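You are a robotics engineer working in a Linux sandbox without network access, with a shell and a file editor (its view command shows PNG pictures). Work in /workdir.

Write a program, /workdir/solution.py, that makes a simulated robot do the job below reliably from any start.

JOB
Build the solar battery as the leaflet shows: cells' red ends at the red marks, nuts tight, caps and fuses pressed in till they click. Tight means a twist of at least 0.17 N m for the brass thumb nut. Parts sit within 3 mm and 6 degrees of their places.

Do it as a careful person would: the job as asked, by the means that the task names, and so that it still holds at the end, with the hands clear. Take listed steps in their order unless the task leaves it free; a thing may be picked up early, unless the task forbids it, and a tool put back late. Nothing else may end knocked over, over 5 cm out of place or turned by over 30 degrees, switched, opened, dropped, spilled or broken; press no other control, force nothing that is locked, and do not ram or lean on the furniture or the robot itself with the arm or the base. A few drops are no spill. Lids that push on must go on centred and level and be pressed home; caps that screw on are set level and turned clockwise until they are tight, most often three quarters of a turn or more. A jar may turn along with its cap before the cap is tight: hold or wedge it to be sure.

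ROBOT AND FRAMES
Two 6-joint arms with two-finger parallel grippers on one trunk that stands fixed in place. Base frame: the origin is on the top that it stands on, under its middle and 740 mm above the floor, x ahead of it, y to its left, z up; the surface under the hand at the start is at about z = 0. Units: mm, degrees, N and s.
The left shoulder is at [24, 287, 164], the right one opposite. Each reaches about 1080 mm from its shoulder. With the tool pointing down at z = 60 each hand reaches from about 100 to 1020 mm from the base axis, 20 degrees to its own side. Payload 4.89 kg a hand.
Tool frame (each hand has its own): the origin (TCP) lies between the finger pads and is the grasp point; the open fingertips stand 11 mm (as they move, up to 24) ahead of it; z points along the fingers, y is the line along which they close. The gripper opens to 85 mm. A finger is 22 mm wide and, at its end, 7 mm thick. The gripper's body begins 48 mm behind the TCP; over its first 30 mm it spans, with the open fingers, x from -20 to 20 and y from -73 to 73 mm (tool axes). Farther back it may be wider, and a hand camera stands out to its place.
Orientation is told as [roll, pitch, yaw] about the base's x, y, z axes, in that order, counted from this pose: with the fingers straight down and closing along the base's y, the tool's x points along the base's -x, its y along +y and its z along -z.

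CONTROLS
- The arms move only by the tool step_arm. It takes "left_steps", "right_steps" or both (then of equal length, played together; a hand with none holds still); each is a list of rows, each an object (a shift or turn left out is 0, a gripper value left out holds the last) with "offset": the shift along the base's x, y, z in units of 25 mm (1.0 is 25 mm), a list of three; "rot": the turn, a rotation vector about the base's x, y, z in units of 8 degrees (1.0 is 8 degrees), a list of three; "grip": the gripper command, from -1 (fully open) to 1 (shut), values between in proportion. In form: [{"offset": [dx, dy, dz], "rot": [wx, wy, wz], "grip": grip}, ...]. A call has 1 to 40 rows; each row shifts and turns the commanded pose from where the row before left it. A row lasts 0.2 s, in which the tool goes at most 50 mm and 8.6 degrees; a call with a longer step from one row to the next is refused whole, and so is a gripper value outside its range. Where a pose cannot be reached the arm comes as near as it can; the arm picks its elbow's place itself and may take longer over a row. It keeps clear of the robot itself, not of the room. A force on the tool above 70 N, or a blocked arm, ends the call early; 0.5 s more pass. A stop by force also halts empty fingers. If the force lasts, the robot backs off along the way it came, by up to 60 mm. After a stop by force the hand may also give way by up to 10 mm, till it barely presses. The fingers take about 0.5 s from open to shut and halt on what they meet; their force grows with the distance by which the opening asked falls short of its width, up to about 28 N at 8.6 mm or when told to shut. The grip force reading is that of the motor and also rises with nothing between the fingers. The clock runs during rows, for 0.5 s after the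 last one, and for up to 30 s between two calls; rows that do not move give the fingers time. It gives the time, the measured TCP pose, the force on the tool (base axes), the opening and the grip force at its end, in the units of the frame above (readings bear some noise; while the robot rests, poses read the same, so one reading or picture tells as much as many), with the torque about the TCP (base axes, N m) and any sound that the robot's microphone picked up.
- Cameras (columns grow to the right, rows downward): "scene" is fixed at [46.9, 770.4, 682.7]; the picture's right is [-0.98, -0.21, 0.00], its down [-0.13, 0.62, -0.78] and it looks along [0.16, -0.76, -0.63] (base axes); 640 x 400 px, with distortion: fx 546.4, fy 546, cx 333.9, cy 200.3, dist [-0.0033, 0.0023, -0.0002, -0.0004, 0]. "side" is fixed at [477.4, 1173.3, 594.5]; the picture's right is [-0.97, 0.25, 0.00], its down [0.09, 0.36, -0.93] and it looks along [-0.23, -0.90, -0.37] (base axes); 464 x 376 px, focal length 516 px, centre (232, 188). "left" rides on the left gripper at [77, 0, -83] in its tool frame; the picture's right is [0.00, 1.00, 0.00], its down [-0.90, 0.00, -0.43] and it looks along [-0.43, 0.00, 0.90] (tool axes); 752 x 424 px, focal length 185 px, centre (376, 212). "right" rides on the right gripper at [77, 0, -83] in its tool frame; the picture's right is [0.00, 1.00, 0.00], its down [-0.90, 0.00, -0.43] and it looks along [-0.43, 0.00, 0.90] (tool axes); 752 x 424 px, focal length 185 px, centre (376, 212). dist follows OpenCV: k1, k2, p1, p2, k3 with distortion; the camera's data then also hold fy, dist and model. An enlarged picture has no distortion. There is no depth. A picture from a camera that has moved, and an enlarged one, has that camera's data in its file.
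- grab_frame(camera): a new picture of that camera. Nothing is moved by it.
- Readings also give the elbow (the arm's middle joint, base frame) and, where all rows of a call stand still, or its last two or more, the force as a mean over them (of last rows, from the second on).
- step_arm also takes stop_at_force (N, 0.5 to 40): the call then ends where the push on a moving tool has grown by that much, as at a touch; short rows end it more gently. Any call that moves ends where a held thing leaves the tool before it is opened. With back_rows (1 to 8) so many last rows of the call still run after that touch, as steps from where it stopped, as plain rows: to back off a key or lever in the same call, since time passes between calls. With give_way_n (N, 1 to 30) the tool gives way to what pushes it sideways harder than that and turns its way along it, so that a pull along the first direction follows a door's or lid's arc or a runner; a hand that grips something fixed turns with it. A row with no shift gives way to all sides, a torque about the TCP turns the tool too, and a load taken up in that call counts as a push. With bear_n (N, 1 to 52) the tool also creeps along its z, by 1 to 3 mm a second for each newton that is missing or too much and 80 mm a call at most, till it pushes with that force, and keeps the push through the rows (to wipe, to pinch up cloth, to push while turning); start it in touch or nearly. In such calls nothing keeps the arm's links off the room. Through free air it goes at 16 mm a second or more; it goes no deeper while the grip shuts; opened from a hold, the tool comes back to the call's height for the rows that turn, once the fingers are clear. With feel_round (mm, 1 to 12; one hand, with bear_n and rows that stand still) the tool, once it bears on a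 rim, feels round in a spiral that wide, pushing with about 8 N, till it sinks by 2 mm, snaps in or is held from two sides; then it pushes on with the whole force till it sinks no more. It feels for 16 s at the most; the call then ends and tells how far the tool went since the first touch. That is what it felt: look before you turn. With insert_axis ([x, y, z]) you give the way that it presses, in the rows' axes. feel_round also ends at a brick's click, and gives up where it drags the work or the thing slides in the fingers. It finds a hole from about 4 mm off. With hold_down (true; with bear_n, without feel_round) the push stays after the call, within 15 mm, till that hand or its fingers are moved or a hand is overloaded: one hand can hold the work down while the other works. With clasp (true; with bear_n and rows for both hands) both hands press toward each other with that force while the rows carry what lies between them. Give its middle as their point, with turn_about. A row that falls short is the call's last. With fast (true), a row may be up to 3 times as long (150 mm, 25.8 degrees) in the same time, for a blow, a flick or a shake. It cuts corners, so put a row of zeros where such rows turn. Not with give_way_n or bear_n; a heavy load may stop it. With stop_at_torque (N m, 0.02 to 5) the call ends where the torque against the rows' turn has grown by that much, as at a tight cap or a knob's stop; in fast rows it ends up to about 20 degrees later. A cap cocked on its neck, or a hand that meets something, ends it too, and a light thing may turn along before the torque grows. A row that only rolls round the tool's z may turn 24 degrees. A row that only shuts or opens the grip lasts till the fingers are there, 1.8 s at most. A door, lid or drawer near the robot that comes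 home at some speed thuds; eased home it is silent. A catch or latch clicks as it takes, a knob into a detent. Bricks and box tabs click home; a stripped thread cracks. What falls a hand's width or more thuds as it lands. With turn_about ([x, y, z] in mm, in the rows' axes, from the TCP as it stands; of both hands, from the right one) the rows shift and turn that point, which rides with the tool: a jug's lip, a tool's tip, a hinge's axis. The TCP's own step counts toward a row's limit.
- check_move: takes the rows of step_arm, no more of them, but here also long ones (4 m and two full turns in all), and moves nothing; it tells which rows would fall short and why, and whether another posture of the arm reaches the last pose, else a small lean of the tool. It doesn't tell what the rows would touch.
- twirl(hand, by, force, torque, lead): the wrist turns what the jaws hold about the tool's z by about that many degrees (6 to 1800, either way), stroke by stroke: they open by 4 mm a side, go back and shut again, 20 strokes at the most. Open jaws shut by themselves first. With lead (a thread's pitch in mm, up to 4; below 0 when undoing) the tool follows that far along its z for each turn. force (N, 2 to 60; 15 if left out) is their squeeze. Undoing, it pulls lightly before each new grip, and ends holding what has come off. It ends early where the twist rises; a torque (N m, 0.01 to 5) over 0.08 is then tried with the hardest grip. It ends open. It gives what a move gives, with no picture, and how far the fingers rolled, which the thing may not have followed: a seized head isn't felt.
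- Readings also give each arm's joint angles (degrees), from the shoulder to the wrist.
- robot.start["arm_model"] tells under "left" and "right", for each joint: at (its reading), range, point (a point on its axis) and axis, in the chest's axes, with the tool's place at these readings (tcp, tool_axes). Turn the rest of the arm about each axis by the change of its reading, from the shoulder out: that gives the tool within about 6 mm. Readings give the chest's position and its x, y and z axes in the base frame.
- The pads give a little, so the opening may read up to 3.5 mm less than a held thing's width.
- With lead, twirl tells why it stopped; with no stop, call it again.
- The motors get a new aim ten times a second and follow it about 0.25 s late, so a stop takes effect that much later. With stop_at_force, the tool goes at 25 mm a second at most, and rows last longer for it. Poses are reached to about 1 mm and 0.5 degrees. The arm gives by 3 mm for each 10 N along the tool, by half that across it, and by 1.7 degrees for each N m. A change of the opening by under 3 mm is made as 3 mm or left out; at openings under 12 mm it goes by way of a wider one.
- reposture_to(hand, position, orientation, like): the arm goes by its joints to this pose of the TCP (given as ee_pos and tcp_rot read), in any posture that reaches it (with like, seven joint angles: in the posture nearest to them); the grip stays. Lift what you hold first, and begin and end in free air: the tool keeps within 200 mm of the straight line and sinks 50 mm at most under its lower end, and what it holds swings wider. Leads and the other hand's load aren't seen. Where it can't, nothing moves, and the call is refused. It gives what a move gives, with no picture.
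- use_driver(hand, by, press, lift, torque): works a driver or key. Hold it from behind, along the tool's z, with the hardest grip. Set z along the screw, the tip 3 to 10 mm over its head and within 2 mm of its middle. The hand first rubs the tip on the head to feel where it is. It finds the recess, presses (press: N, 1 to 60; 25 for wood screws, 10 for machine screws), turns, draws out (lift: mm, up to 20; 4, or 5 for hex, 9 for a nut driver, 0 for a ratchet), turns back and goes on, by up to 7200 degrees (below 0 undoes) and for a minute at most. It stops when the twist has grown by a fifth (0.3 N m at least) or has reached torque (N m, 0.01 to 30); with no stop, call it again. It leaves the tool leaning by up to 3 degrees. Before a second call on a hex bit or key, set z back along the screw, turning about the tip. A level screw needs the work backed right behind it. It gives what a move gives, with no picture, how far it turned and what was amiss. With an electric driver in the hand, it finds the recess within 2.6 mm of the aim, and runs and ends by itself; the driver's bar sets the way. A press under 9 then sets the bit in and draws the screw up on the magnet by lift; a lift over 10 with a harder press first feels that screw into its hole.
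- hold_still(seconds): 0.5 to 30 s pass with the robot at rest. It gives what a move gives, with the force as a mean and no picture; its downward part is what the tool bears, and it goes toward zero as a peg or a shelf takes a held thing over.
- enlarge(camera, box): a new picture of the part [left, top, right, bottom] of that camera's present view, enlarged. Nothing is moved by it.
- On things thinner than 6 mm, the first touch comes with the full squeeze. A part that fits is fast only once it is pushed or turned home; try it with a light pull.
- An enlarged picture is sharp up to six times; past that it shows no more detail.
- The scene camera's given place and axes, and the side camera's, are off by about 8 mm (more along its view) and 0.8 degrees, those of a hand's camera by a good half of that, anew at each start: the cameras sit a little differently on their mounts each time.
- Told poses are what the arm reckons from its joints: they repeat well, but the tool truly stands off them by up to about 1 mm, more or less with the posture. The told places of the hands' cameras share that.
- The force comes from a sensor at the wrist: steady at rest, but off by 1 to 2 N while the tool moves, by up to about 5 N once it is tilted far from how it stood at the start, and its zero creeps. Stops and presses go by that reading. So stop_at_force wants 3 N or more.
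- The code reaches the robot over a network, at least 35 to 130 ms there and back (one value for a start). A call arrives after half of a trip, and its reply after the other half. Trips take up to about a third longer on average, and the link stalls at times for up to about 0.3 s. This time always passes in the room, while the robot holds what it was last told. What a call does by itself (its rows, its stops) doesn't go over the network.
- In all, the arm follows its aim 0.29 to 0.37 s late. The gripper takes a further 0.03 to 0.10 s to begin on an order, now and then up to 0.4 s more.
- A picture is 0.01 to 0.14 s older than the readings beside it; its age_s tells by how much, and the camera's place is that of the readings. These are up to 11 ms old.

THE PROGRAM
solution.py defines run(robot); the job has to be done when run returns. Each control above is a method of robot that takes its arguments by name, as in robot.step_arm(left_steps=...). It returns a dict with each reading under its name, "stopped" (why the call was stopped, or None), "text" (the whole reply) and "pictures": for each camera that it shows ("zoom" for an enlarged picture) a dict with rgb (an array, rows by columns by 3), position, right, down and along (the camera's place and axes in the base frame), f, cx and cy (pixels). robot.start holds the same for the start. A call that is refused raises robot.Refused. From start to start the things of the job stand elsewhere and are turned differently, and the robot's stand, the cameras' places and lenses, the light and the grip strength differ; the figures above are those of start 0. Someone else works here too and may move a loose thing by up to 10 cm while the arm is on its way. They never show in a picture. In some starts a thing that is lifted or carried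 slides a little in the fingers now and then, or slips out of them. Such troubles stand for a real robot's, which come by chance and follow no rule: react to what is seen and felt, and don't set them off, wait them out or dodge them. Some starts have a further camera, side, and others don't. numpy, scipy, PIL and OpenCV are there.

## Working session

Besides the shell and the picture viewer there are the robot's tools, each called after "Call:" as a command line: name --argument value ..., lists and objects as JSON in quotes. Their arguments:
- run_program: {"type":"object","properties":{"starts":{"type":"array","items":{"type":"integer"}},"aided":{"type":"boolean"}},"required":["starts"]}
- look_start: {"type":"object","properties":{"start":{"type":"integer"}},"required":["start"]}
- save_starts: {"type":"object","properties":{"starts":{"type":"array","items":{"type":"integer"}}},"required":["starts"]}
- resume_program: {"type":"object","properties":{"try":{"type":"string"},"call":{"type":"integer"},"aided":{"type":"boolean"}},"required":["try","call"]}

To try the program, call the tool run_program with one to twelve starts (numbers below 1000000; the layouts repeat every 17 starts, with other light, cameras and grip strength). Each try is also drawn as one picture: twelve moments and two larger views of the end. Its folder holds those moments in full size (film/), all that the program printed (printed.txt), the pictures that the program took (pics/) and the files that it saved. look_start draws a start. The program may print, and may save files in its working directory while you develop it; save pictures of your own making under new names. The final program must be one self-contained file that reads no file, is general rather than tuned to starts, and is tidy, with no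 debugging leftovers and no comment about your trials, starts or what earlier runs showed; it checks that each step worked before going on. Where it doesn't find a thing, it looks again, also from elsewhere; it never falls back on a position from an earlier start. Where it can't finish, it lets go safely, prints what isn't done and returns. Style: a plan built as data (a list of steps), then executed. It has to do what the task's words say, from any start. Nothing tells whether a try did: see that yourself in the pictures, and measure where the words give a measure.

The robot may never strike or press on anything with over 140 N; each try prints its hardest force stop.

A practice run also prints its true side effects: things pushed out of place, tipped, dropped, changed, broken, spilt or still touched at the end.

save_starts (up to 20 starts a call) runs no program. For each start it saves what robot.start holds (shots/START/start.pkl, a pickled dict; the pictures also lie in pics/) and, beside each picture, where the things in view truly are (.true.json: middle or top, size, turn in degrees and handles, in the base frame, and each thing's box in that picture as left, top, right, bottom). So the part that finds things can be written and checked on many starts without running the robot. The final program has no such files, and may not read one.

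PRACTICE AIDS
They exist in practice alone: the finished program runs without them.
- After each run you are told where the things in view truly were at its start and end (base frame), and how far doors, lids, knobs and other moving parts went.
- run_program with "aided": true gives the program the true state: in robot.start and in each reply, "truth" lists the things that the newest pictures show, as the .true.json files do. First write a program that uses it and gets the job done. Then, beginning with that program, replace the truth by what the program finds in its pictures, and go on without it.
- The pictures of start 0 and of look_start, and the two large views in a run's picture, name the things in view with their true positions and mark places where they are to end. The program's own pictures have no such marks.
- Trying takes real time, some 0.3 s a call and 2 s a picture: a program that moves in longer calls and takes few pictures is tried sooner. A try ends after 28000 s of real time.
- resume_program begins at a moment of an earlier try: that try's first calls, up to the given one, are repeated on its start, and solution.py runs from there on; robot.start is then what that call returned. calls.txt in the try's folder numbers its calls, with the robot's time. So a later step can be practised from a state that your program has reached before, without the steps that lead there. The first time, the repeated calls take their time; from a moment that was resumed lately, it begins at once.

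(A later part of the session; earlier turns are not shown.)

```bash
cd /workdir; ls -R runs/002_start0 | head -100; cat runs/002_start0/calls.txt; head -c 5000 runs/002_start0/printed.txt
```

```text
runs/002_start0:
calls.txt
film
film.png
pics
printed.txt
solution.py

runs/002_start0/film:
00_0s.png
01_0s.png
02_5s.png
03_5s.png
04_5s.png
05_5s.png
06_10s.png
07_10s.png
08_10s.png
09_10s.png
10_11s.png
11_11s.png

runs/002_start0/pics:
000_left.json
000_left.png
000_right.json
000_right.png
000_scene.json
000_scene.png
000_side.json
000_side.png
002_left.json
002_left.png
003_zoom.json
003_zoom.png
004_zoom.json
004_zoom.png
005_zoom.json
005_zoom.png
006_zoom.json
006_zoom.png
007_zoom.json
007_zoom.png
008_zoom.json
008_zoom.png
009_zoom.json
009_zoom.png
011_left.json
011_left.png
012_zoom.json
012_zoom.png
015_left.json
015_left.png
016_zoom.json
016_zoom.png
019_right.json
019_right.png
020_zoom.json
020_zoom.png
1 2.0 s step_arm
2 2.1 s grab_frame
3 2.3 s enlarge
4 2.5 s enlarge
5 2.6 s enlarge
6 2.7 s enlarge
7 2.9 s enlarge
8 3.0 s enlarge
9 3.2 s enlarge
10 4.8 s step_arm
11 4.9 s grab_frame
12 5.1 s enlarge
13 7.5 s step_arm
14 7.6 s grab_frame
15 7.7 s enlarge
16 10.2 s step_arm
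17 10.3 s grab_frame
18 10.5 s enlarge
clock: 2.0
left_ee_pos: [440.1, -60.2, 300.6]
left_tcp_rot: [0.1, -29.9, 0.0]
left_ft_force: [0.9, 0.0, 1.1]
left_ft_torque: [0.02, 0.25, -0.01]
left_gripper_width: 85.2
left_grip_force: 0.1
left_joint angles: [47.4, 8.1, 0.0, 98.2, 127.6, 111.6, 43.3]
left_elbow: [96.0, 371.2, 585.0]
right_ee_pos: [542.9, -386.5, 361.8]
right_tcp_rot: [-0.2, 0.0, 0.1]
right_ft_force: [-0.3, -0.2, 0.3]
right_ft_torque: [0.03, -0.04, 0.0]
right_gripper_width: 85.2
right_grip_force: 0.0
right_joint angles: [-12.0, -3.6, 0.0, 91.3, 87.8, 90.1, -12.1]
right_elbow: [34.9, -407.8, 587.9]
left joints allow a turn about the tool's z of: [210.0, -130.0]
chest position: [0.1, -0.0, 164.0]
chest axes: [[1.0, 0.0, 0.0], [0.0, 1.0, 0.0], [0.0, 0.0, 1.0]]
['stopped', 'text', 'clock', 'left_ee_pos', 'left_tcp_rot', 'left_ft_force', 'left_ft_torque', 'left_gripper_width', 'left_grip_force', 'left_joint angles', 'left_elbow', 'right_ee_pos', 'right_tcp_rot', 'right_ft_force', 'right_ft_torque', 'right_gripper_width', 'right_grip_force', 'right_joint angles', 'right_elbow', "left joints allow a turn about the tool's z of", 'chest position', 'chest axes', 'truth', 'pictures'] []
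taken
['stopped', 'text', 'taken', 'truth', 'pictures']
2.12 times; it has an f, cx and cy of its own
{'position': array([331.3, -60.9, 333.6]), 'right': array([2.e-04, 1.e+00, 5.e-04]), 'down': array([ 5.687e-01, -6.000e-04,  8.226e-01]), 'along': array([ 8.226e-01,  1.000e-04, -5.687e-01]), 'f': 392.3, 'cx': 376.0, 'cy': 322.2, 'age_s': 0.045, 'rgb': (424, 752, 3)} ['stopped', 'text', '2.12 times; it has an f, cx and cy of its own', 'truth', 'pictures']
4.24 times; it has an f, cx and cy of its own
{'position': array([331.2, -61. , 333.7]), 'right': array([2.e-04, 1.e+00, 2.e-04]), 'down': array([ 5.689e-01, -3.000e-04,  8.225e-01]), 'along': array([ 8.225e-01, -1.000e-04, -5.689e-01]), 'f': 784.7, 'cx': 588.0, 'cy': 602.1, 'age_s': 0.022, 'rgb': (424, 752, 3)} ['stopped', 'text', '4.24 times; it has an f, cx and cy of its own', 'truth', 'pictures']
4.24 times; it has an f, cx and cy of its own
{'position': array([331.2, -61. , 333.7]), 'right': array([3.e-04, 1.e+00, 1.e-04]), 'down': array([ 5.689e-01, -3.000e-04,  8.224e-01]), 'along': array([ 8.224e-01, -2.000e-04, -5.689e-01]), 'f': 784.7, 'cx': 164.0, 'cy': 602.1, 'age_s': 0.019, 'rgb': (424, 752, 3)} ['stopped', 'text', '4.24 times; it has an f, cx and cy of its own', 'truth', 'pictures']
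4.24 times; it has an f, cx and cy of its own
{'position': array([331.2, -61. , 333.7]), 'right': array([3.e-04, 1.e+00, 0.e+00]), 'down': array([ 5.690e-01, -3.000e-04,  8.224e-01]), 'along': array([ 8.224e-01, -3.000e-04, -5.690e-01]), 'f': 784.7, 'cx': 588.0, 'cy': 305.3, 'age_s': 0.016, 'rgb': (424, 752, 3)} ['stopped', 'text', '4.24 times; it has an f, cx and cy of its own', 'truth', 'pictures']
4.24 times; it has an f, cx and cy of its own
{'position': array([331.2, -61. , 333.7]), 'right': array([4.e-04, 1.e+00, 0.e+00]), 'down': array([ 5.690e-01, -3.000e-04,  8.223e-01]), 'along': array([ 8.223e-01, -3.000e-04, -5.690e-01]), 'f': 784.7, 'cx': 164.0, 'cy': 305.3, 'age_s': 0.032, 'rgb': (424, 752, 3)} ['stopped', 'text', '4.24 times; it has an f, cx and cy of its own', 'truth', 'pictures']
1.00 times; it has an f, cx and cy of its own
{'position': array([331.2, -61. , 333.7]), 'right': array([4.e-04, 1.e+00, 1.e-04]), 'down': array([ 5.691e-01, -3.000e-04,  8.223e-01]), 'along': array([ 8.223e-01, -3.000e-04, -5.691e-01]), 'f': 185.1, 'cx': 376.0, 'cy': 212.0, 'age_s': 0.039, 'rgb': (424, 752, 3)} ['stopped', 'text', '1.00 times; it has an f, cx and cy of its own', 'truth', 'pictures']
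10.60 times; it has an f, cx and cy of its own
{'position': array([331.2, -61. , 333.7]), 'right': array([4.e-04, 1.e+00, 1.e-04]), 'down': array([ 5.691e-01, -3.000e-04,  8.223e-01]), 'along': array([ 8.223e-01, -2.000e-04, -5.691e-01]), 'f': 1961.7, 'cx': 376.0, 'cy': 763.2, 'age_s': 0.046, 'rgb': (424, 752, 3)} ['stopped', 'text', '10.60 times; it has an f, cx and cy of its own', 'truth', 'pictures']
clock: 4.8
left_ee_pos: [329.7, -47.2, 199.1]
left_tcp_rot: [-0.2, -0.1, 0.0]
left_ft_force: [-0.2, -0.1, 0.0]
left_ft_torque: [0.02, -0.03, 0.01]
left_gripper_width: 85.2
left_grip_force: 0.1
left_joint angles: [45.6, 7.7, 0.0, 103.9, 111.9, 89.9, 45.6]
left_elbow: [95.1, 374.9, 585.0]
right_ee_pos: [542.9, -386.5, 361.9]
right_tcp_rot: [-0.1, -0.1, 0.1]
right_ft_force: [-0.1, -0.2, 0.5]
right_ft_torque: [0.03, -0.02, 0.0]
right_gripper_width: 85.2
right_grip_force: 0.0
right_joint angles: [-12.0, -3.6, 0.0, 91.3, 87.8, 90.1, -12.1]
right_elbow: [34.9, -407.8, 587.9]
left joints allow a turn about the tool's z of: [220.0, -130.0]
chest position: [0.1, -0.0, 164.0]
chest axes: [[1.0, 0.0, 0.0], [0.0, 1.0, 0.0], [0.0, 0.0, 1.0]]
['stopped', 'text', 'clock', 'left_ee_pos', 'left_tcp_rot', 'left_ft_force', 'left_ft_torque', 'left_gripper_width', 'left_grip_force', 'left_joint angles', 'left_elbow', 'right_ee_pos', 'right_tcp_rot', 'right_ft
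```

```bash
cd /workdir; python3 -c "
import cv2,numpy as np
p='runs/002_start0/pics/'
a=cv2.imread(p+'003_zoom.png')[::-1,::-1]
cv2.imwrite('view/a.png',cv2.resize(a,None,fx=2,fy=2,interpolation=cv2.INTER_CUBIC))
ims=[cv2.imread(p+f'00{i}_zoom.png')[::-1,::-1] for i in (7,6,5,4)]
cv2.imwrite('view/b.png',np.vstack([np.hstack(ims[:2]),np.hstack(ims[2:])]))
ims=[cv2.imread(p+f) for f in ('012_zoom.png','016_zoom.png','020_zoom.png','009_zoom.png')]
cv2.imwrite('view/c.png',np.vstack([np.hstack(ims[:2]),np.hstack(ims[2:])]))
"
```

```text
(no output)
```

View /workdir/view/a.png

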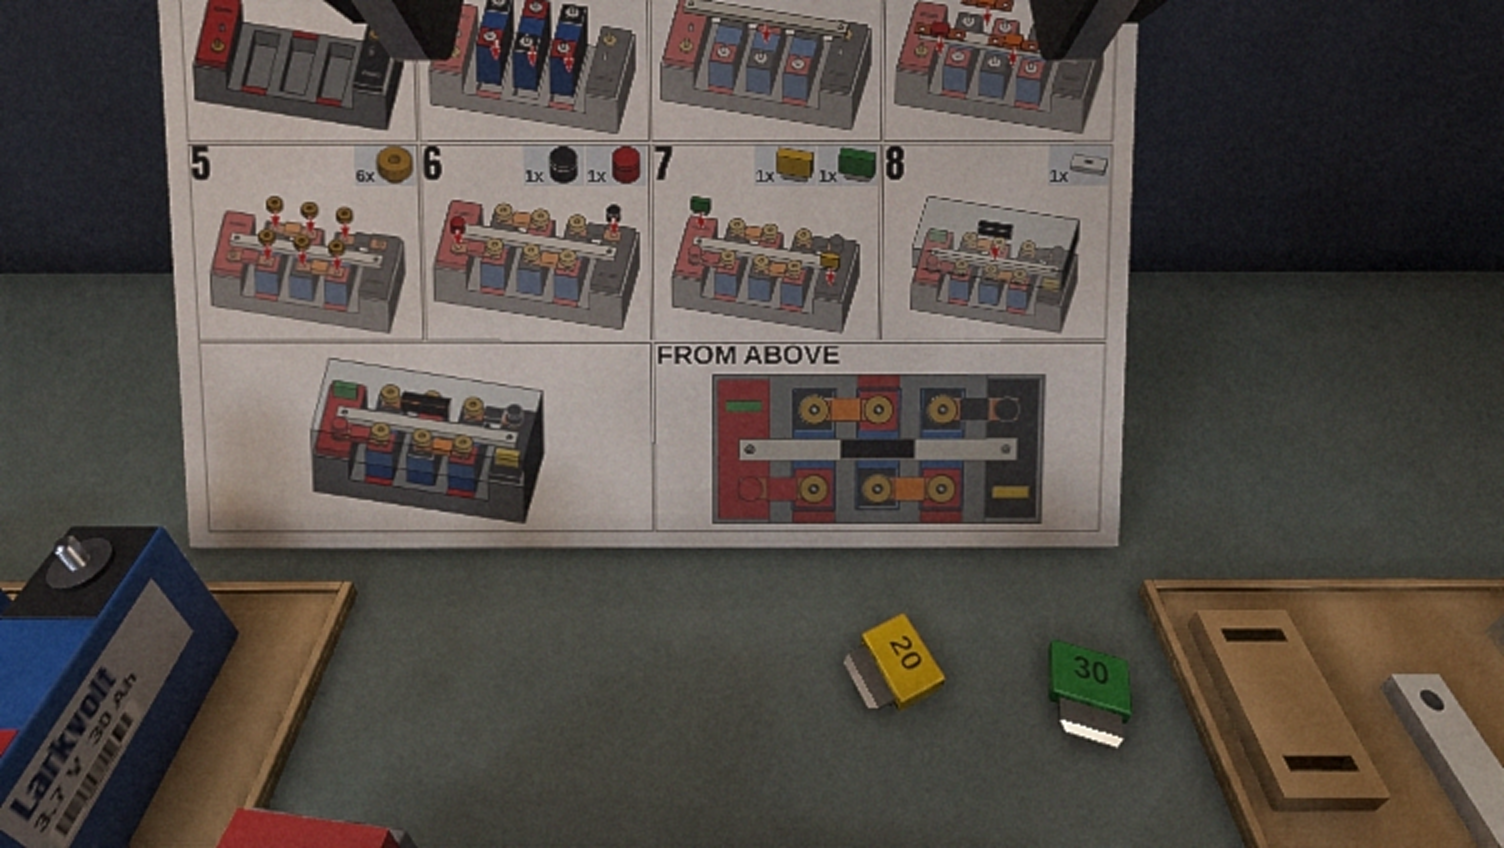

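View /workdir/view/c.png

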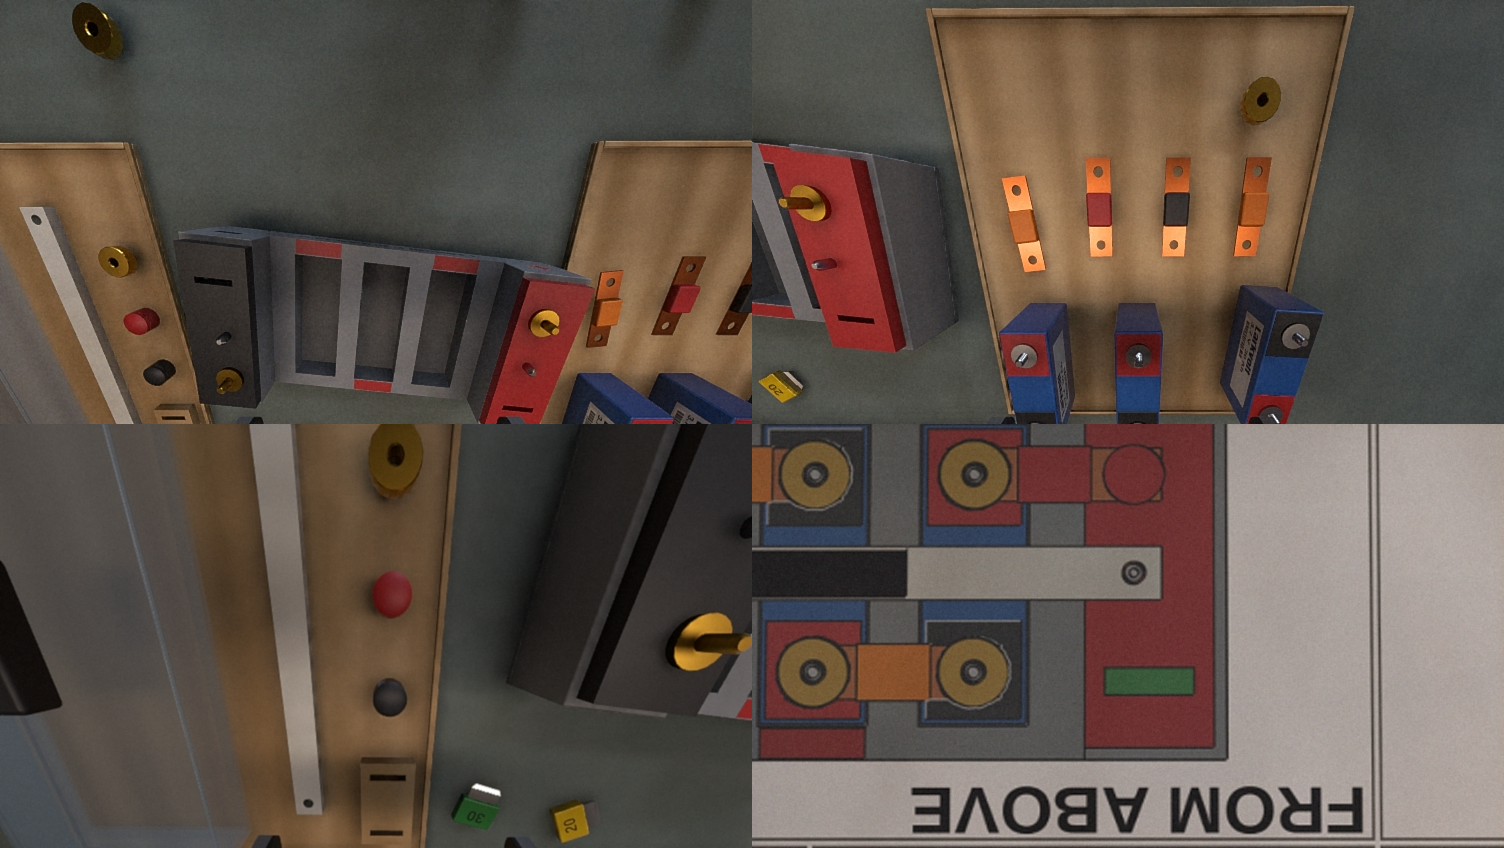

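```bash
cd /workdir; mkdir -p dev
cat > dev/xlib.py <<'EOF'
import numpy as np, cv2, pickle, os
from scipy.spatial.transform import Rotation as Rot
R0=np.diag([-1.,1,-1])
def RM(rpy): return Rot.from_euler('xyz',rpy,degrees=True).as_matrix()@R0
def Rz(a): return Rot.from_euler('z',a,degrees=True).as_matrix()
def Ry(a): return Rot.from_euler('y',a,degrees=True).as_matrix()
def Rx(a): return Rot.from_euler('x',a,degrees=True).as_matrix()
def tool(yaw,tilt=0): return Rz(yaw)@Ry(tilt)@R0
CAM=np.array([77.,0,-83])
class X:
    def __init__(s,robot): s.rb=robot; s.r=robot.start; s.log=[]; s.truth={}
    def pose(s,h): return np.array(s.r[h+'_ee_pos']),RM(s.r[h+'_tcp_rot'])
    def show(s,h,tag=''):
        r=s.r; print(tag,h,r[h+'_ee_pos'],r[h+'_tcp_rot'],'F',r[h+'_ft_force'],'T',r[h+'_ft_torque'],'w',r[h+'_gripper_width'],r[h+'_grip_force'],'stop',r['stopped'],'t',r['clock'], s.extra())
    def extra(s):
        return [l for l in s.r['text'].split('\n') if not l.startswith(('left_','right_','chest','clock','left joints','right joints'))]
    def rows(s,h,rows,**kw):
        s.r=s.rb.step_arm(**{h+'_steps':rows},**kw); return s.r
    def go(s,h,p,R=None,step=40,grip=None,turn=None,**kw):
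        p0,Rc=s.pose(h)
        if R is None: R=Rc
        d=np.array(p,float)-p0; w=Rot.from_matrix(R@Rc.T).as_rotvec(degrees=True)
        if turn is not None: w=np.array([0,0,turn])
        n=int(max(np.linalg.norm(d)/step,np.linalg.norm(w)/8))+1
        rows=[{'offset':list(d/n/25),'rot':list(w/n/8)} for _ in range(n)]
        if grip is not None: rows[0]['grip']=s.g(grip)
        for i in range(0,n,40): s.rows(h,rows[i:i+40],**kw)
    def by(s,h,d,step=40,**kw):
        d=np.array(d,float); n=int(np.linalg.norm(d)/step)+1
        s.rows(h,[{'offset':list(d/n/25)} for _ in range(n)],**kw)
    def g(s,w): return float(np.clip(1-2*w/85,-1,1))
    def grip(s,h,w): s.rows(h,[{'grip':s.g(w)}])
    def camto(s,h,target,R,dist):
        along=R@np.array([-0.43,0,0.9029]); s.go(h,np.array(target)-along*dist-R@CAM,R)
    def zoom(s,h,box,tag=''):
        r=s.rb.enlarge(camera=h,box=[int(v) for v in box]); z=dict(r['pictures']['zoom'])
        z['read']={k:v for k,v in s.r.items() if k not in('pictures','text','truth')}; z['hand']=h; z['tag']=tag; z['truth']=r.get('truth')
        s.log.append(z)
        for t in r.get('truth') or []: s.truth[(t['name'],tuple(t['centre']))]=t
        return z
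    def at(s,h,P,k,tag=''):
        p,R=s.pose(h); q=R.T@(np.array(P,float)-p)-CAM
        zc=q@[-0.43,0,0.9029]; u=376+185.1*q[1]/zc; v=212+185.1*(q@[-0.9029,0,-0.43])/zc
        w,hh=376/k,212/k; u=np.clip(u,w,752-w); v=np.clip(v,hh,424-hh)
        return s.zoom(h,[u-w,v-hh,u+w,v+hh],tag)
    def save(s,n='log.pkl'): pickle.dump(s.log,open(n,'wb'))
EOF
cat > dev/e1.py <<'EOF'
def run(robot):
    x=X(robot); h='left'
    print(os.getcwd(), os.listdir('.'))
    x.go('right',[350,-500,350])
    x.go(h,[420,-60,330],tool(0,-15)); x.at(h,[600,-60,150],2.6,'leaflet')
    B=[390,-60,50]
    for yaw,tilt,d in((0,25,330),(60,15,300),(120,10,300),(170,15,330),(90,25,330),(-60,10,300),(-110,15,300),(0,-15,300)):
        x.camto(h,B,tool(yaw,tilt),d); x.show(h); x.at(h,B,2.2,'base')
        x.at(h,[390,44,85],5,'red'); x.at(h,[390,-164,85],5,'black')
    x.go(h,[330,-60,260],tool(0,0))
    for yaw,tilt,d in((0,0,230),(-70,-10,230),(60,-10,230)):
        x.camto(h,[440,245,50],tool(yaw,tilt),d+50); x.show(h); x.at(h,[450,325,60],4,'cell'); x.at(h,[325,275,10],6,'bus'); x.at(h,[237,293,10],6,'nut')
    x.go(h,[330,150,300],tool(0,0))
    x.go(h,[400,400,300],tool(0,0))
    for w in (85,60,40,25,10,0):
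        x.grip(h,w); x.show(h,'grip %d'%w); x.at(h,[400,400,285],2.5,'fingers')
    x.grip(h,85)
    h='right'
    for yaw,tilt,d in((0,0,230),(-80,-20,200),(80,-20,250)):
        x.go(h,[330,-300,280]); x.camto(h,[400,-270,10],tool(yaw,tilt),d); x.show(h); x.at(h,[470,-260,15],5,'fuses'); x.at(h,[370,-260,15],5,'caps'); x.at(h,[270,-260,15],5,'nuts');x.at(h,[365,-400,15],1.7,'guard')
    for t in x.truth.values(): print(t)
    x.save()
EOF
cat dev/xlib.py dev/e1.py > solution.py
```

```text
(no output)
```

Call:
run_program --starts '[12]' --aided true

```text
start 12: the program ran to its end; ended at 69 s after 81 calls; force stops 0; side effects: none; picture: runs/003_start12/film.png
truly, at the start (base frame, mm): battery base middle [390.0, -60.0, 51.0], turned -90.0 degrees; blue battery cell middle [450.0, 325.0, 52.0], turned -90.0 degrees; blue battery cell middle [450.0, 245.0, 52.0], turned -90.0 degrees; blue battery cell middle [426.0, 165.0, 52.0], turned -146.0 degrees; red busbar middle [355.0, 203.0, 11.0], turned 96.0 degrees; orange busbar middle [325.0, 335.0, 11.0], turned 0.0 degrees; orange busbar middle [286.0, 30.0, 5.0], turned 69.0 degrees; black busbar middle [325.0, 275.0, 11.0], turned 0.0 degrees; white clamp bar middle [365.0, -315.0, 11.0], turned 0.0 degrees; clear terminal guard middle [365.0, -425.0, 41.0], turned 0.0 degrees; brass thumb nut middle [160.0, 325.0, 9.0], turned 151.0 degrees; brass thumb nut middle [237.0, 293.0, 15.0], turned -158.0 degrees; brass thumb nut middle [162.0, 243.0, 9.0], turned -19.0 degrees; brass thumb nut middle [164.0, 175.0, 9.0], turned 39.0 degrees; brass thumb nut middle [240.0, -260.0, 15.0], turned 90.0 degrees; brass thumb nut middle [292.0, -260.0, 15.0], turned 90.0 degrees
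truly, at the end (base frame, mm): battery base middle [390.0, -60.0, 51.0], turned -90.0 degrees; blue battery cell middle [450.0, 325.0, 52.0], turned -90.0 degrees; blue battery cell middle [450.0, 245.0, 52.0], turned -90.0 degrees; blue battery cell middle [426.0, 165.0, 52.0], turned -146.0 degrees; red busbar middle [355.0, 203.0, 11.0], turned 96.0 degrees; orange busbar middle [325.0, 335.0, 11.0], turned 0.0 degrees; orange busbar middle [286.0, 30.0, 5.0], turned 69.0 degrees; black busbar middle [325.0, 275.0, 11.0], turned 0.0 degrees; white clamp bar middle [365.0, -315.0, 11.0], turned 0.0 degrees; clear terminal guard middle [365.0, -425.0, 41.0], turned 0.0 degrees; brass thumb nut middle [160.0, 325.0, 9.0], turned 151.0 degrees; brass thumb nut middle [237.0, 293.0, 15.0], turned -158.0 degrees; brass thumb nut middle [162.0, 243.0, 9.0], turned -19.0 degrees; brass thumb nut middle [164.0, 175.0, 9.0], turned 39.0 degrees; brass thumb nut middle [240.0, -260.0, 15.0], turned 90.0 degrees; brass thumb nut middle [292.0, -260.0, 15.0], turned 90.0 degrees
 stop None t 56.7 []
 right [392.4, -228.6, 97.5] [0.0, -19.9, -79.8] F [0.4, 0.1, -0.4] T [-0.02, 0.06, 0.02] w 85.3 0.0 stop None t 61.7 []
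 right [386.7, -346.5, 134.6] [-0.1, -19.9, 79.8] F [-0.4, 0.4, 1.2] T [-0.12, -0.03, -0.05] w 85.3 0.1 stop None t 68.9 []
{'name': 'battery base', 'centre': [390.0, -60.0, 51.0], 'size': [268.0, 124.0, 102.0], 'yaw': -90.0, 'tilt': 0, 'foot_top_z': [0.0, 102.0]}
{'name': 'blue battery cell', 'centre': [450.0, 325.0, 52.0], 'size': [34.0, 100.0, 91.0], 'yaw': -90.0, 'tilt': 0, 'foot_top_z': [6.0, 97.0]}
{'name': 'blue battery cell', 'centre': [450.0, 245.0, 52.0], 'size': [34.0, 100.0, 91.0], 'yaw': -90.0, 'tilt': 0, 'foot_top_z': [6.0, 97.0]}
{'name': 'blue battery cell', 'centre': [426.0, 165.0, 52.0], 'size': [34.0, 100.0, 91.0], 'yaw': -146.0, 'tilt': 0, 'foot_top_z': [6.0, 97.0]}
{'name': 'red busbar', 'centre': [355.0, 203.0, 11.0], 'size': [70.0, 19.0, 10.0], 'yaw': 96.0, 'tilt': 0, 'foot_top_z': [6.0, 16.0]}
{'name': 'orange busbar', 'centre': [325.0, 335.0, 11.0], 'size': [70.0, 19.0, 10.0], 'yaw': 0.0, 'tilt': 0, 'foot_top_z': [6.0, 16.0]}
{'name': 'orange busbar', 'centre': [286.0, 30.0, 5.0], 'size': [70.0, 19.0, 10.0], 'yaw': 69.0, 'tilt': 0, 'foot_top_z': [0.0, 10.0]}
{'name': 'black busbar', 'centre': [325.0, 275.0, 11.0], 'size': [70.0, 19.0, 10.0], 'yaw': 0.0, 'tilt': 0, 'foot_top_z': [6.0, 16.0]}
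{'name': 'white clamp bar', 'centre': [365.0, -315.0, 11.0], 'size': [226.0, 18.0, 10.0], 'yaw': 0.0, 'tilt': 0, 'foot_top_z': [6.0, 16.0]}
{'name': 'clear terminal guard', 'centre': [365.0, -425.0, 41.0], 'size': [268.0, 124.0, 69.0], 'yaw': 0.0, 'tilt': 0, 'foot_top_z': [6.0, 75.0]}
{'name': 'brass thumb nut', 'centre': [160.0, 325.0, 9.0], 'size': [24.0, 24.0, 18.0], 'yaw': 151.0, 'tilt': 0, 'foot_top_z': [0.0, 18.0]}
{'name': 'brass thumb nut', 'centre': [237.0, 293.0, 15.0], 'size': [24.0, 24.0, 18.0], 'yaw': -158.0, 'tilt': 0, 'foot_top_z': [6.0, 24.0]}
{'name': 'brass thumb nut', 'centre': [162.0, 243.0, 9.0], 'size': [24.0, 24.0, 18.0], 'yaw': -19.0, 'tilt': 0, 'foot_top_z': [0.0, 18.0]}
{'name': 'brass thumb nut', 'centre': [164.0, 175.0, 9.0], 'size': [24.0, 24.0, 18.0], 'yaw': 39.0, 'tilt': 0, 'foot_top_z': [0.0, 18.0]}
{'name': 'brass thumb nut', 'centre': [240.0, -260.0, 15.0], 'size': [24.0, 24.0, 18.0], 'yaw': 90.0, 'tilt': 0, 'foot_top_z': [6.0, 24.0]}
{'name': 'brass thumb nut', 'centre': [292.0, -260.0, 15.0], 'size': [24.0, 24.0, 18.0], 'yaw': 90.0, 'tilt': 0, 'foot_top_z': [6.0, 24.0]}
```

```bash
cd /workdir; ls runs/003_start12; head -24 runs/003_start12/printed.txt | cut -c1-150; cat > dev/mont.py <<'EOF'
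import cv2,numpy as np,pickle,sys
def mont(ims,cols,out,scale=1,labels=None):
    ims=[cv2.resize(i,None,fx=scale,fy=scale,interpolation=cv2.INTER_AREA if scale<1 else cv2.INTER_CUBIC) if scale!=1 else i.copy() for i in ims]
    H=max(i.shape[0] for i in ims); W=max(i.shape[1] for i in ims)
    ims=[np.ascontiguousarray(np.pad(i,((0,H-i.shape[0]),(0,W-i.shape[1]),(0,0)))) for i in ims]
    if labels is not None:
        for i,l in zip(ims,labels): cv2.putText(i,str(l),(4,18),0,0.55,(0,255,255),1,cv2.LINE_AA)
    while len(ims)%cols: ims.append(np.zeros_like(ims[0]))
    cv2.imwrite(out,np.vstack([np.hstack(ims[i:i+cols]) for i in range(0,len(ims),cols)]))
def gam(rgb,g=0.7): return np.ascontiguousarray((255*(rgb[...,::-1]/255.)**g).astype(np.uint8))
if __name__=='__main__':
    L=pickle.load(open(sys.argv[1],'rb')); idx=[int(i) for i in sys.argv[2].split(',')]
    mont([gam(L[i]['rgb']) for i in idx],int(sys.argv[3]),'view/m.png',float(sys.argv[4]) if len(sys.argv)>4 else 1,[f"{i} {L[i].get('tag')}" for i in idx])
EOF
python3 -c "
import pickle
L=pickle.load(open('runs/003_start12/log.pkl','rb')); print([(i,z['tag']) for i,z in enumerate(L)])"; python3 dev/mont.py runs/003_start12/log.pkl 0,1,7,13,2,3 2
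```

```text
calls.txt
film
film.png
log.pkl
pics
printed.txt
solution.py
/workdir/runs/003_start12 ['.link', 'solution.py', 'printed.txt', 'pics']
 left [422.3, -59.9, 272.6] [-0.5, 25.1, -0.1] F [-1.0, 1.6, 0.6] T [-0.23, -0.14, 0.1] w 85.3 0.0 stop None t 6.8 []
 left [390.1, -60.6, 244.2] [0.3, 15.5, 60.2] F [0.2, 1.7, -0.1] T [-0.21, 0.02, 0.02] w 85.3 0.1 stop None t 9.5 []
 left [398.5, -76.4, 244.3] [-0.1, 10.0, 119.7] F [-1.3, 0.4, -0.4] T [-0.06, -0.17, 0.04] w 85.3 0.2 stop None t 12.2 []
 left [399.6, -69.8, 253.0] [-0.2, 11.0, 133.1] F [0.3, -0.1, -0.9] T [0.01, -0.01, 0.0] w 85.3 0.0 stop None t 13.9 ['left hand out of reach, approac
 left [390.0, -28.2, 272.6] [-0.2, 25.4, 90.2] F [0.3, 1.0, -0.4] T [-0.15, 0.02, -0.02] w 85.3 0.1 stop None t 16.3 []
 left [380.7, -43.2, 243.5] [0.1, 9.7, -60.4] F [-0.8, 0.6, 0.4] T [-0.09, -0.1, 0.0] w 85.3 0.0 stop None t 21.2 []
 left [390.5, -58.7, 245.1] [-0.1, 15.1, -109.6] F [-0.3, 0.8, 1.1] T [-0.17, -0.03, -0.01] w 85.3 0.1 stop None t 23.7 []
 left [291.2, -60.2, 218.2] [0.1, -15.1, -0.1] F [-0.1, 0.7, 0.0] T [-0.09, -0.04, -0.01] w 85.3 0.1 stop None t 27.8 []
 left [396.7, 244.7, 219.9] [-0.2, -0.1, 0.1] F [-0.5, 0.4, -0.1] T [-0.05, -0.09, 0.01] w 85.3 0.1 stop None t 31.8 []
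 left [415.9, 313.5, 210.0] [0.4, -10.0, -70.0] F [-0.6, 0.9, 0.3] T [-0.09, -0.09, 0.02] w 85.3 0.0 stop None t 34.7 []
 left [404.5, 182.0, 209.8] [-0.2, -9.8, 60.1] F [-0.9, 0.6, 0.5] T [-0.1, -0.11, -0.03] w 85.3 0.0 stop None t 39.2 []
grip 85 left [399.4, 400.3, 300.0] [0.1, 0.1, 0.2] F [-0.2, -0.7, 0.2] T [0.11, -0.04, 0.0] w 85.3 0.1 stop None t 45.1 []
grip 60 left [399.4, 400.3, 300.0] [0.1, 0.1, 0.2] F [-0.2, -0.3, 0.6] T [0.06, -0.04, 0.0] w 60.3 0.1 stop None t 46.4 []
grip 40 left [399.4, 400.3, 300.0] [0.1, 0.1, 0.2] F [-0.4, -0.2, 0.3] T [0.05, -0.08, 0.01] w 40.3 0.0 stop None t 47.6 []
grip 25 left [399.4, 400.3, 300.0] [0.1, 0.1, 0.2] F [-0.4, -0.3, 0.1] T [0.05, -0.07, 0.0] w 25.2 0.0 stop None t 48.9 []
grip 10 left [399.4, 400.3, 300.0] [0.1, 0.1, 0.2] F [-0.4, -0.4, 0.4] T [0.07, -0.07, 0.01] w 10.4 0.0 stop None t 50.2 []
grip 0 left [399.4, 400.3, 300.0] [0.1, 0.1, 0.2] F [-0.3, -0.3, 0.6] T [0.05, -0.06, 0.01] w 0.0 20.1 stop None t 51.5 []
 right [378.6, -270.1, 135.4] [0.1, 0.1, 0.0] F [0.2, 0.1, 0.1] T [-0.02, 0.04, 0.01] w 85.3 0.0 stop None t 56.7 []
 right [392.4, -228.6, 97.5] [0.0, -19.9, -79.8] F [0.4, 0.1, -0.4] T [-0.02, 0.06, 0.02] w 85.3 0.0 stop None t 61.7 []
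 right [386.7, -346.5, 134.6] [-0.1, -19.9, 79.8] F [-0.4, 0.4, 1.2] T [-0.12, -0.03, -0.05] w 85.3 0.1 stop None t 68.9 []
{'name': 'battery base', 'centre': [390.0, -60.0, 51.0], 'size': [268.0, 124.0, 102.0], 'yaw': -90.0, 'tilt': 0, 'foot_top_z': [0.0, 102.0]}
{'name': 'blue battery cell', 'centre': [450.0, 325.0, 52.0], 'size': [34.0, 100.0, 91.0], 'yaw': -90.0, 'tilt': 0, 'foot_top_z': [6.0, 97.0]}
{'name': 'blue battery cell', 'centre': [450.0, 245.0, 52.0], 'size': [34.0, 100.0, 91.0], 'yaw': -90.0, 'tilt': 0, 'foot_top_z': [6.0, 97.0]}
[(0, 'leaflet'), (1, 'base'), (2, 'red'), (3, 'black'), (4, 'base'), (5, 'red'), (6, 'black'), (7, 'base'), (8, 'red'), (9, 'black'), (10, 'base'), (11, 'red'), (12, 'black'), (13, 'base'), (14, 'red'), (15, 'black'), (16, 'base'), (17, 'red'), (18, 'black'), (19, 'base'), (20, 'red'), (21, 'black'), (22, 'base'), (23, 'red'), (24, 'black'), (25, 'cell'), (26, 'bus'), (27, 'nut'), (28, 'cell'), (29, 'bus'), (30, 'nut'), (31, 'cell'), (32, 'bus'), (33, 'nut'), (34, 'fingers'), (35, 'fingers'), (36, 'fingers'), (37, 'fingers'), (38, 'fingers'), (39, 'fingers'), (40, 'fuses'), (41, 'caps'), (42, 'nuts'), (43, 'guard'), (44, 'fuses'), (45, 'caps'), (46, 'nuts'), (47, 'guard'), (48, 'fuses'), (49, 'caps'), (50, 'nuts'), (51, 'guard')]
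```

View /workdir/view/m.png

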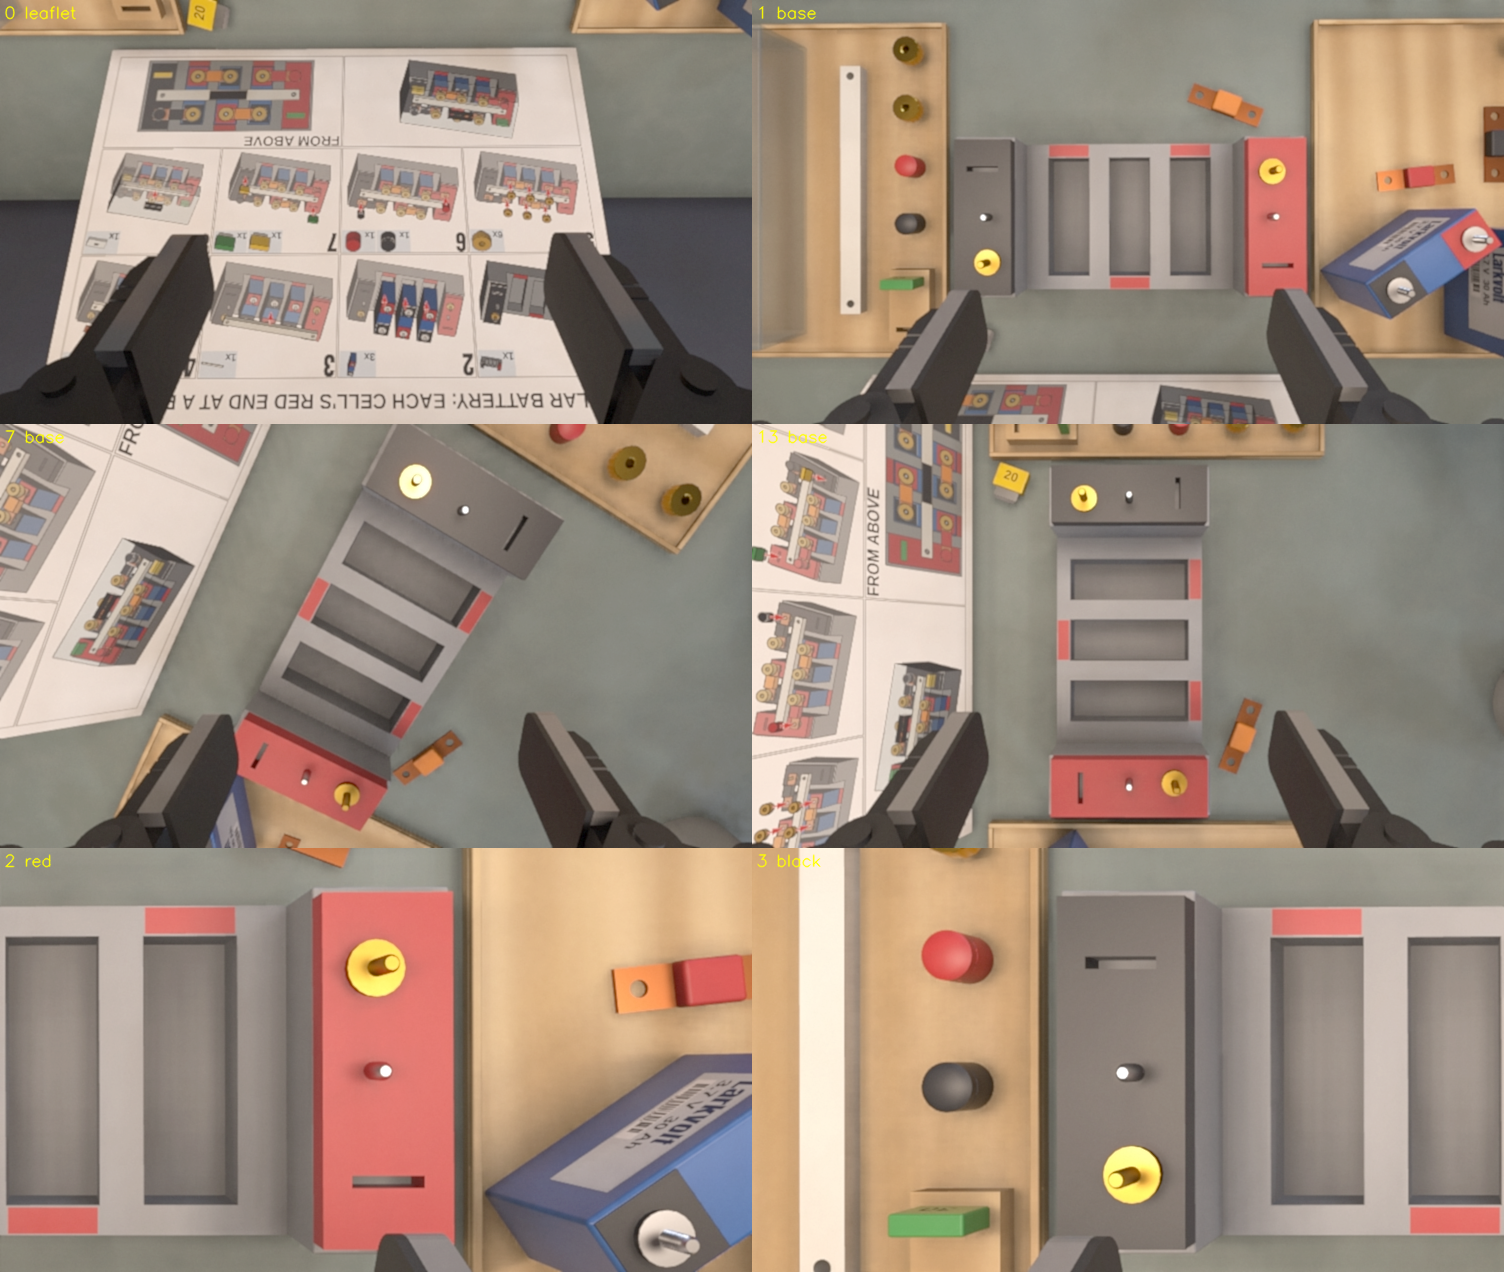

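```bash
cd /workdir; python3 dev/mont.py runs/003_start12/log.pkl 28,29,30,44,45,46,47,37 2
```

```text
(no output)
```

View /workdir/view/m.png

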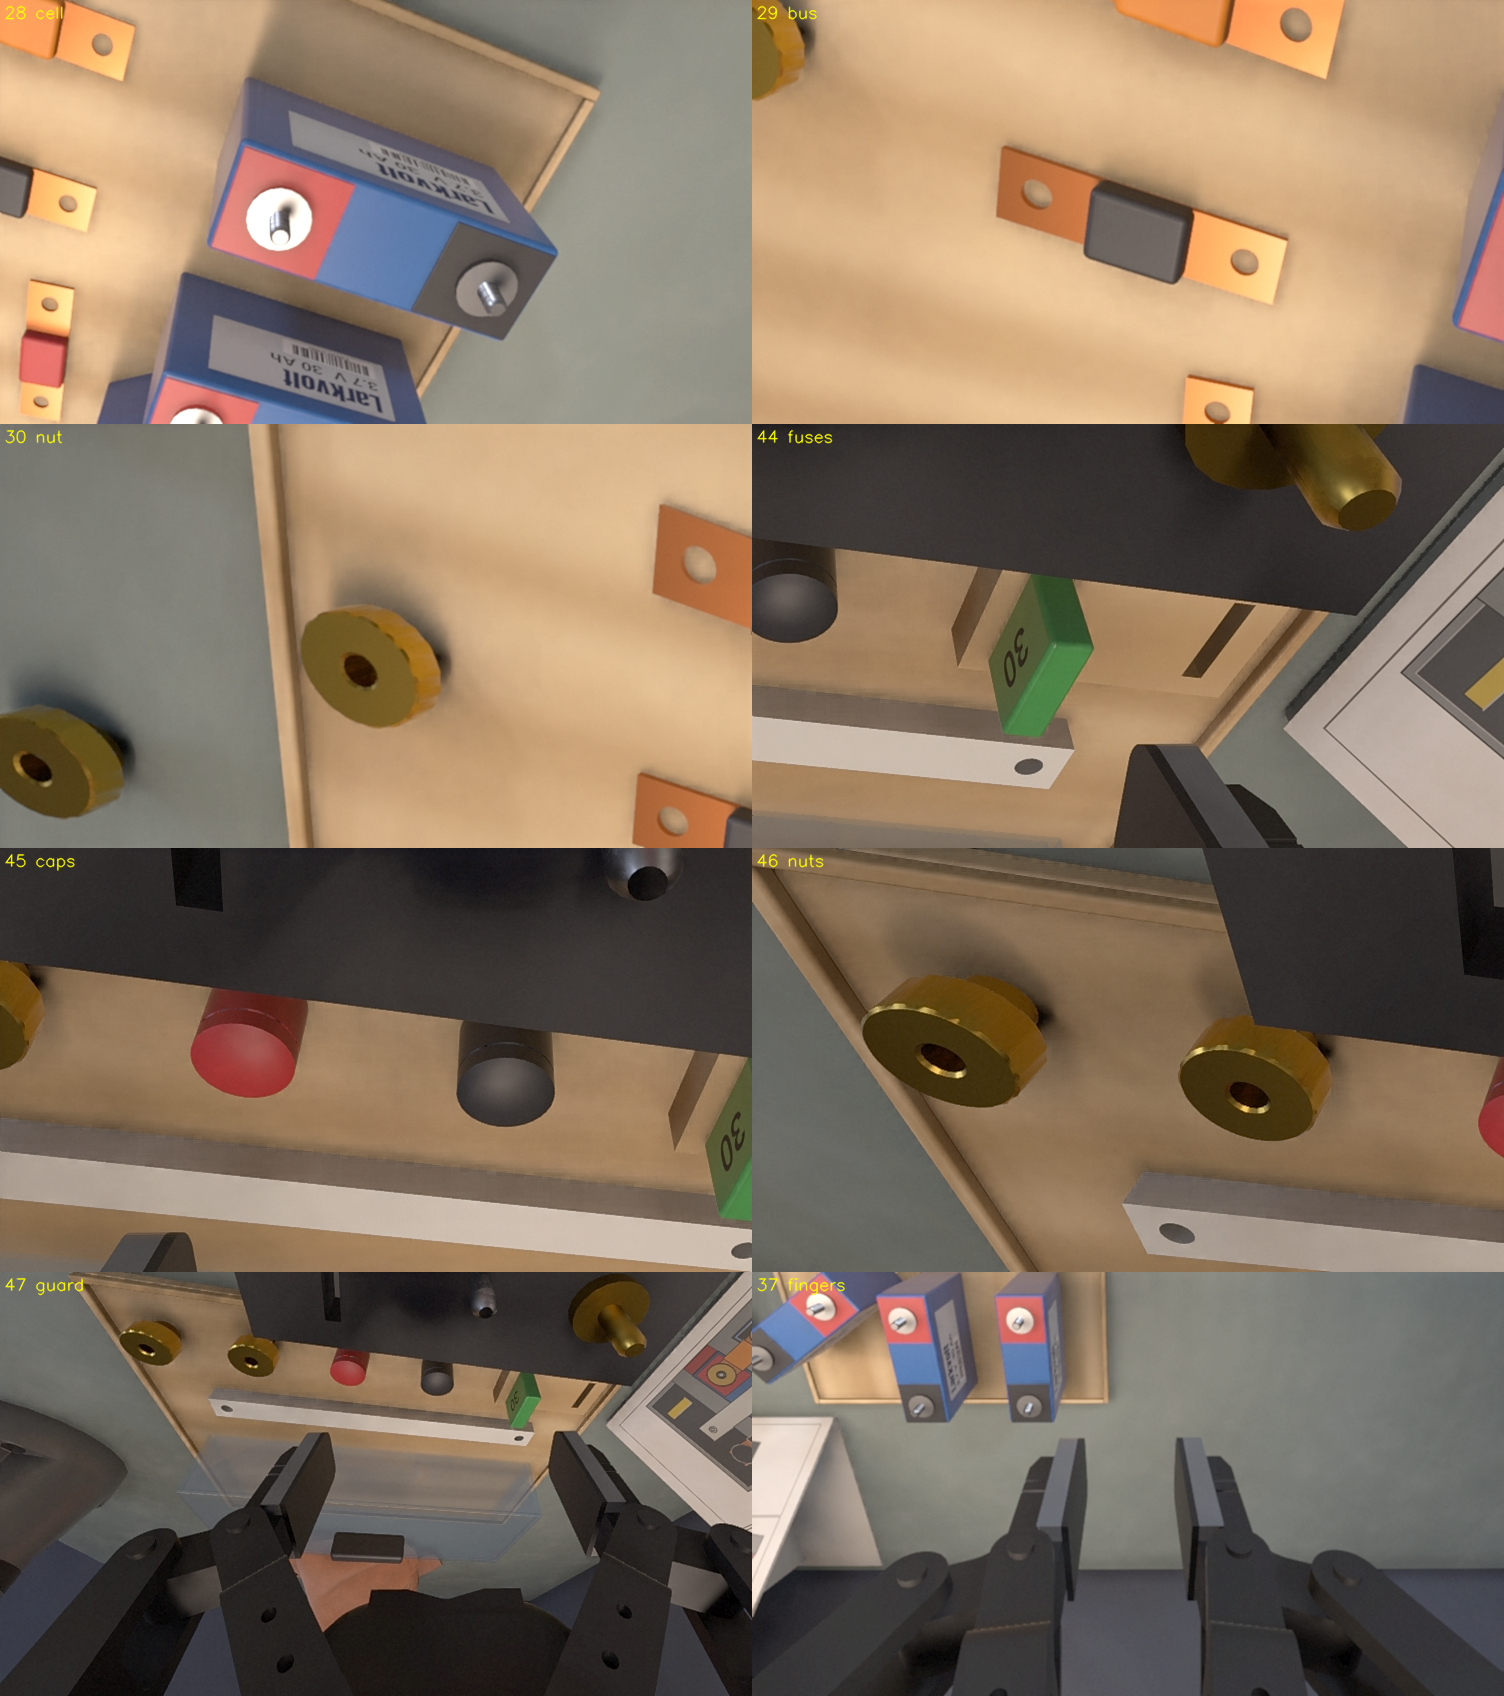

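```bash
cd /workdir; cat > dev/ba.py <<'EOF'
import numpy as np,cv2,pickle,sys
from scipy.spatial.transform import Rotation as Rot
from scipy.optimize import least_squares
def campose(z,d):
    R=np.array([z['right'],z['down'],z['along']]).T; R=Rot.from_matrix(R).as_matrix()
    return np.array(z['position'])+R@d[:3], R@Rot.from_rotvec(d[3:6],degrees=True).as_matrix()
def rays(z,uv,d):
    p,R=campose(z,d); k=1+(d[6] if len(d)>6 else 0); o=d[7] if len(d)>7 else 0
    v=np.c_[(uv[:,0]+o-z['cx'])/z['f']/k,(uv[:,1]+o-z['cy'])/z['f']/k,np.ones(len(uv))]@R.T
    return p,v/np.linalg.norm(v,axis=1)[:,None]
def calib(L,idx):
    sift=cv2.SIFT_create(1500,contrastThreshold=0.02,enable_precise_upscale=True); F={}
    for i in idx:
        k,de=sift.detectAndCompute(cv2.cvtColor(L[i]['rgb'],cv2.COLOR_RGB2GRAY),None)
        if de is not None: F[i]=(np.array([q.pt for q in k]),de)
    M=[]
    for a in F:
        for b in F:
            if b<=a or np.linalg.norm(L[a]['position']-L[b]['position'])<20: continue
            m=[x[0] for x in cv2.BFMatcher().knnMatch(F[a][1],F[b][1],k=2) if len(x)==2 and x[0].distance<0.72*x[1].distance]
            if len(m)>8: M.append((a,b,F[a][0][[x.queryIdx for x in m]],F[b][0][[x.trainIdx for x in m]]))
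    def res(d,M):
        out=[]
        for a,b,ua,ub in M:
            pa,va=rays(L[a],ua,d); pb,vb=rays(L[b],ub,d); n=np.cross(va,vb); n/=np.linalg.norm(n,axis=1)[:,None]+1e-9
            out.append(n@(pb-pa))
        return out
    d=np.zeros(8)
    for thr in (12,4,1.5,1.0):
        r=res(d,M); M2=[(a,b,ua[abs(e)<thr],ub[abs(e)<thr]) for (a,b,ua,ub),e in zip(M,r) if (abs(e)<thr).sum()>5]
        s=least_squares(lambda d:np.r_[np.concatenate(res(d,M2)),d[6]*1e4],d,loss='soft_l1',f_scale=thr/5,x_scale=[1,1,1,.2,.2,.2,.01,.3]); d=s.x
        print(thr,len(s.fun),np.median(abs(s.fun)),d.round(3))
    return d
if __name__=='__main__':
    L=pickle.load(open(sys.argv[1],'rb'))
    d=calib(L,range(0,34)); np.save('dev/d12.npy',d)
EOF
time python3 dev/ba.py runs/003_start12/log.pkl
```

```text
12 5707 0.36546856438596137 [ 0.538  1.024 -1.892  0.621 -0.167  0.213 -0.     0.268]
4 4688 0.228459684863055 [ 0.407  0.371 -2.979  0.553 -0.165  0.271 -0.     0.35 ]
1.5 4215 0.19756306049472566 [ 0.468  0.107 -3.151  0.524 -0.184  0.269 -0.     0.448]
1.0 3945 0.1830985142629888 [ 0.585  0.093 -3.171  0.524 -0.202  0.27  -0.     0.458]
real	0m13.808s
user	0m17.777s
sys	0m0.519s
```

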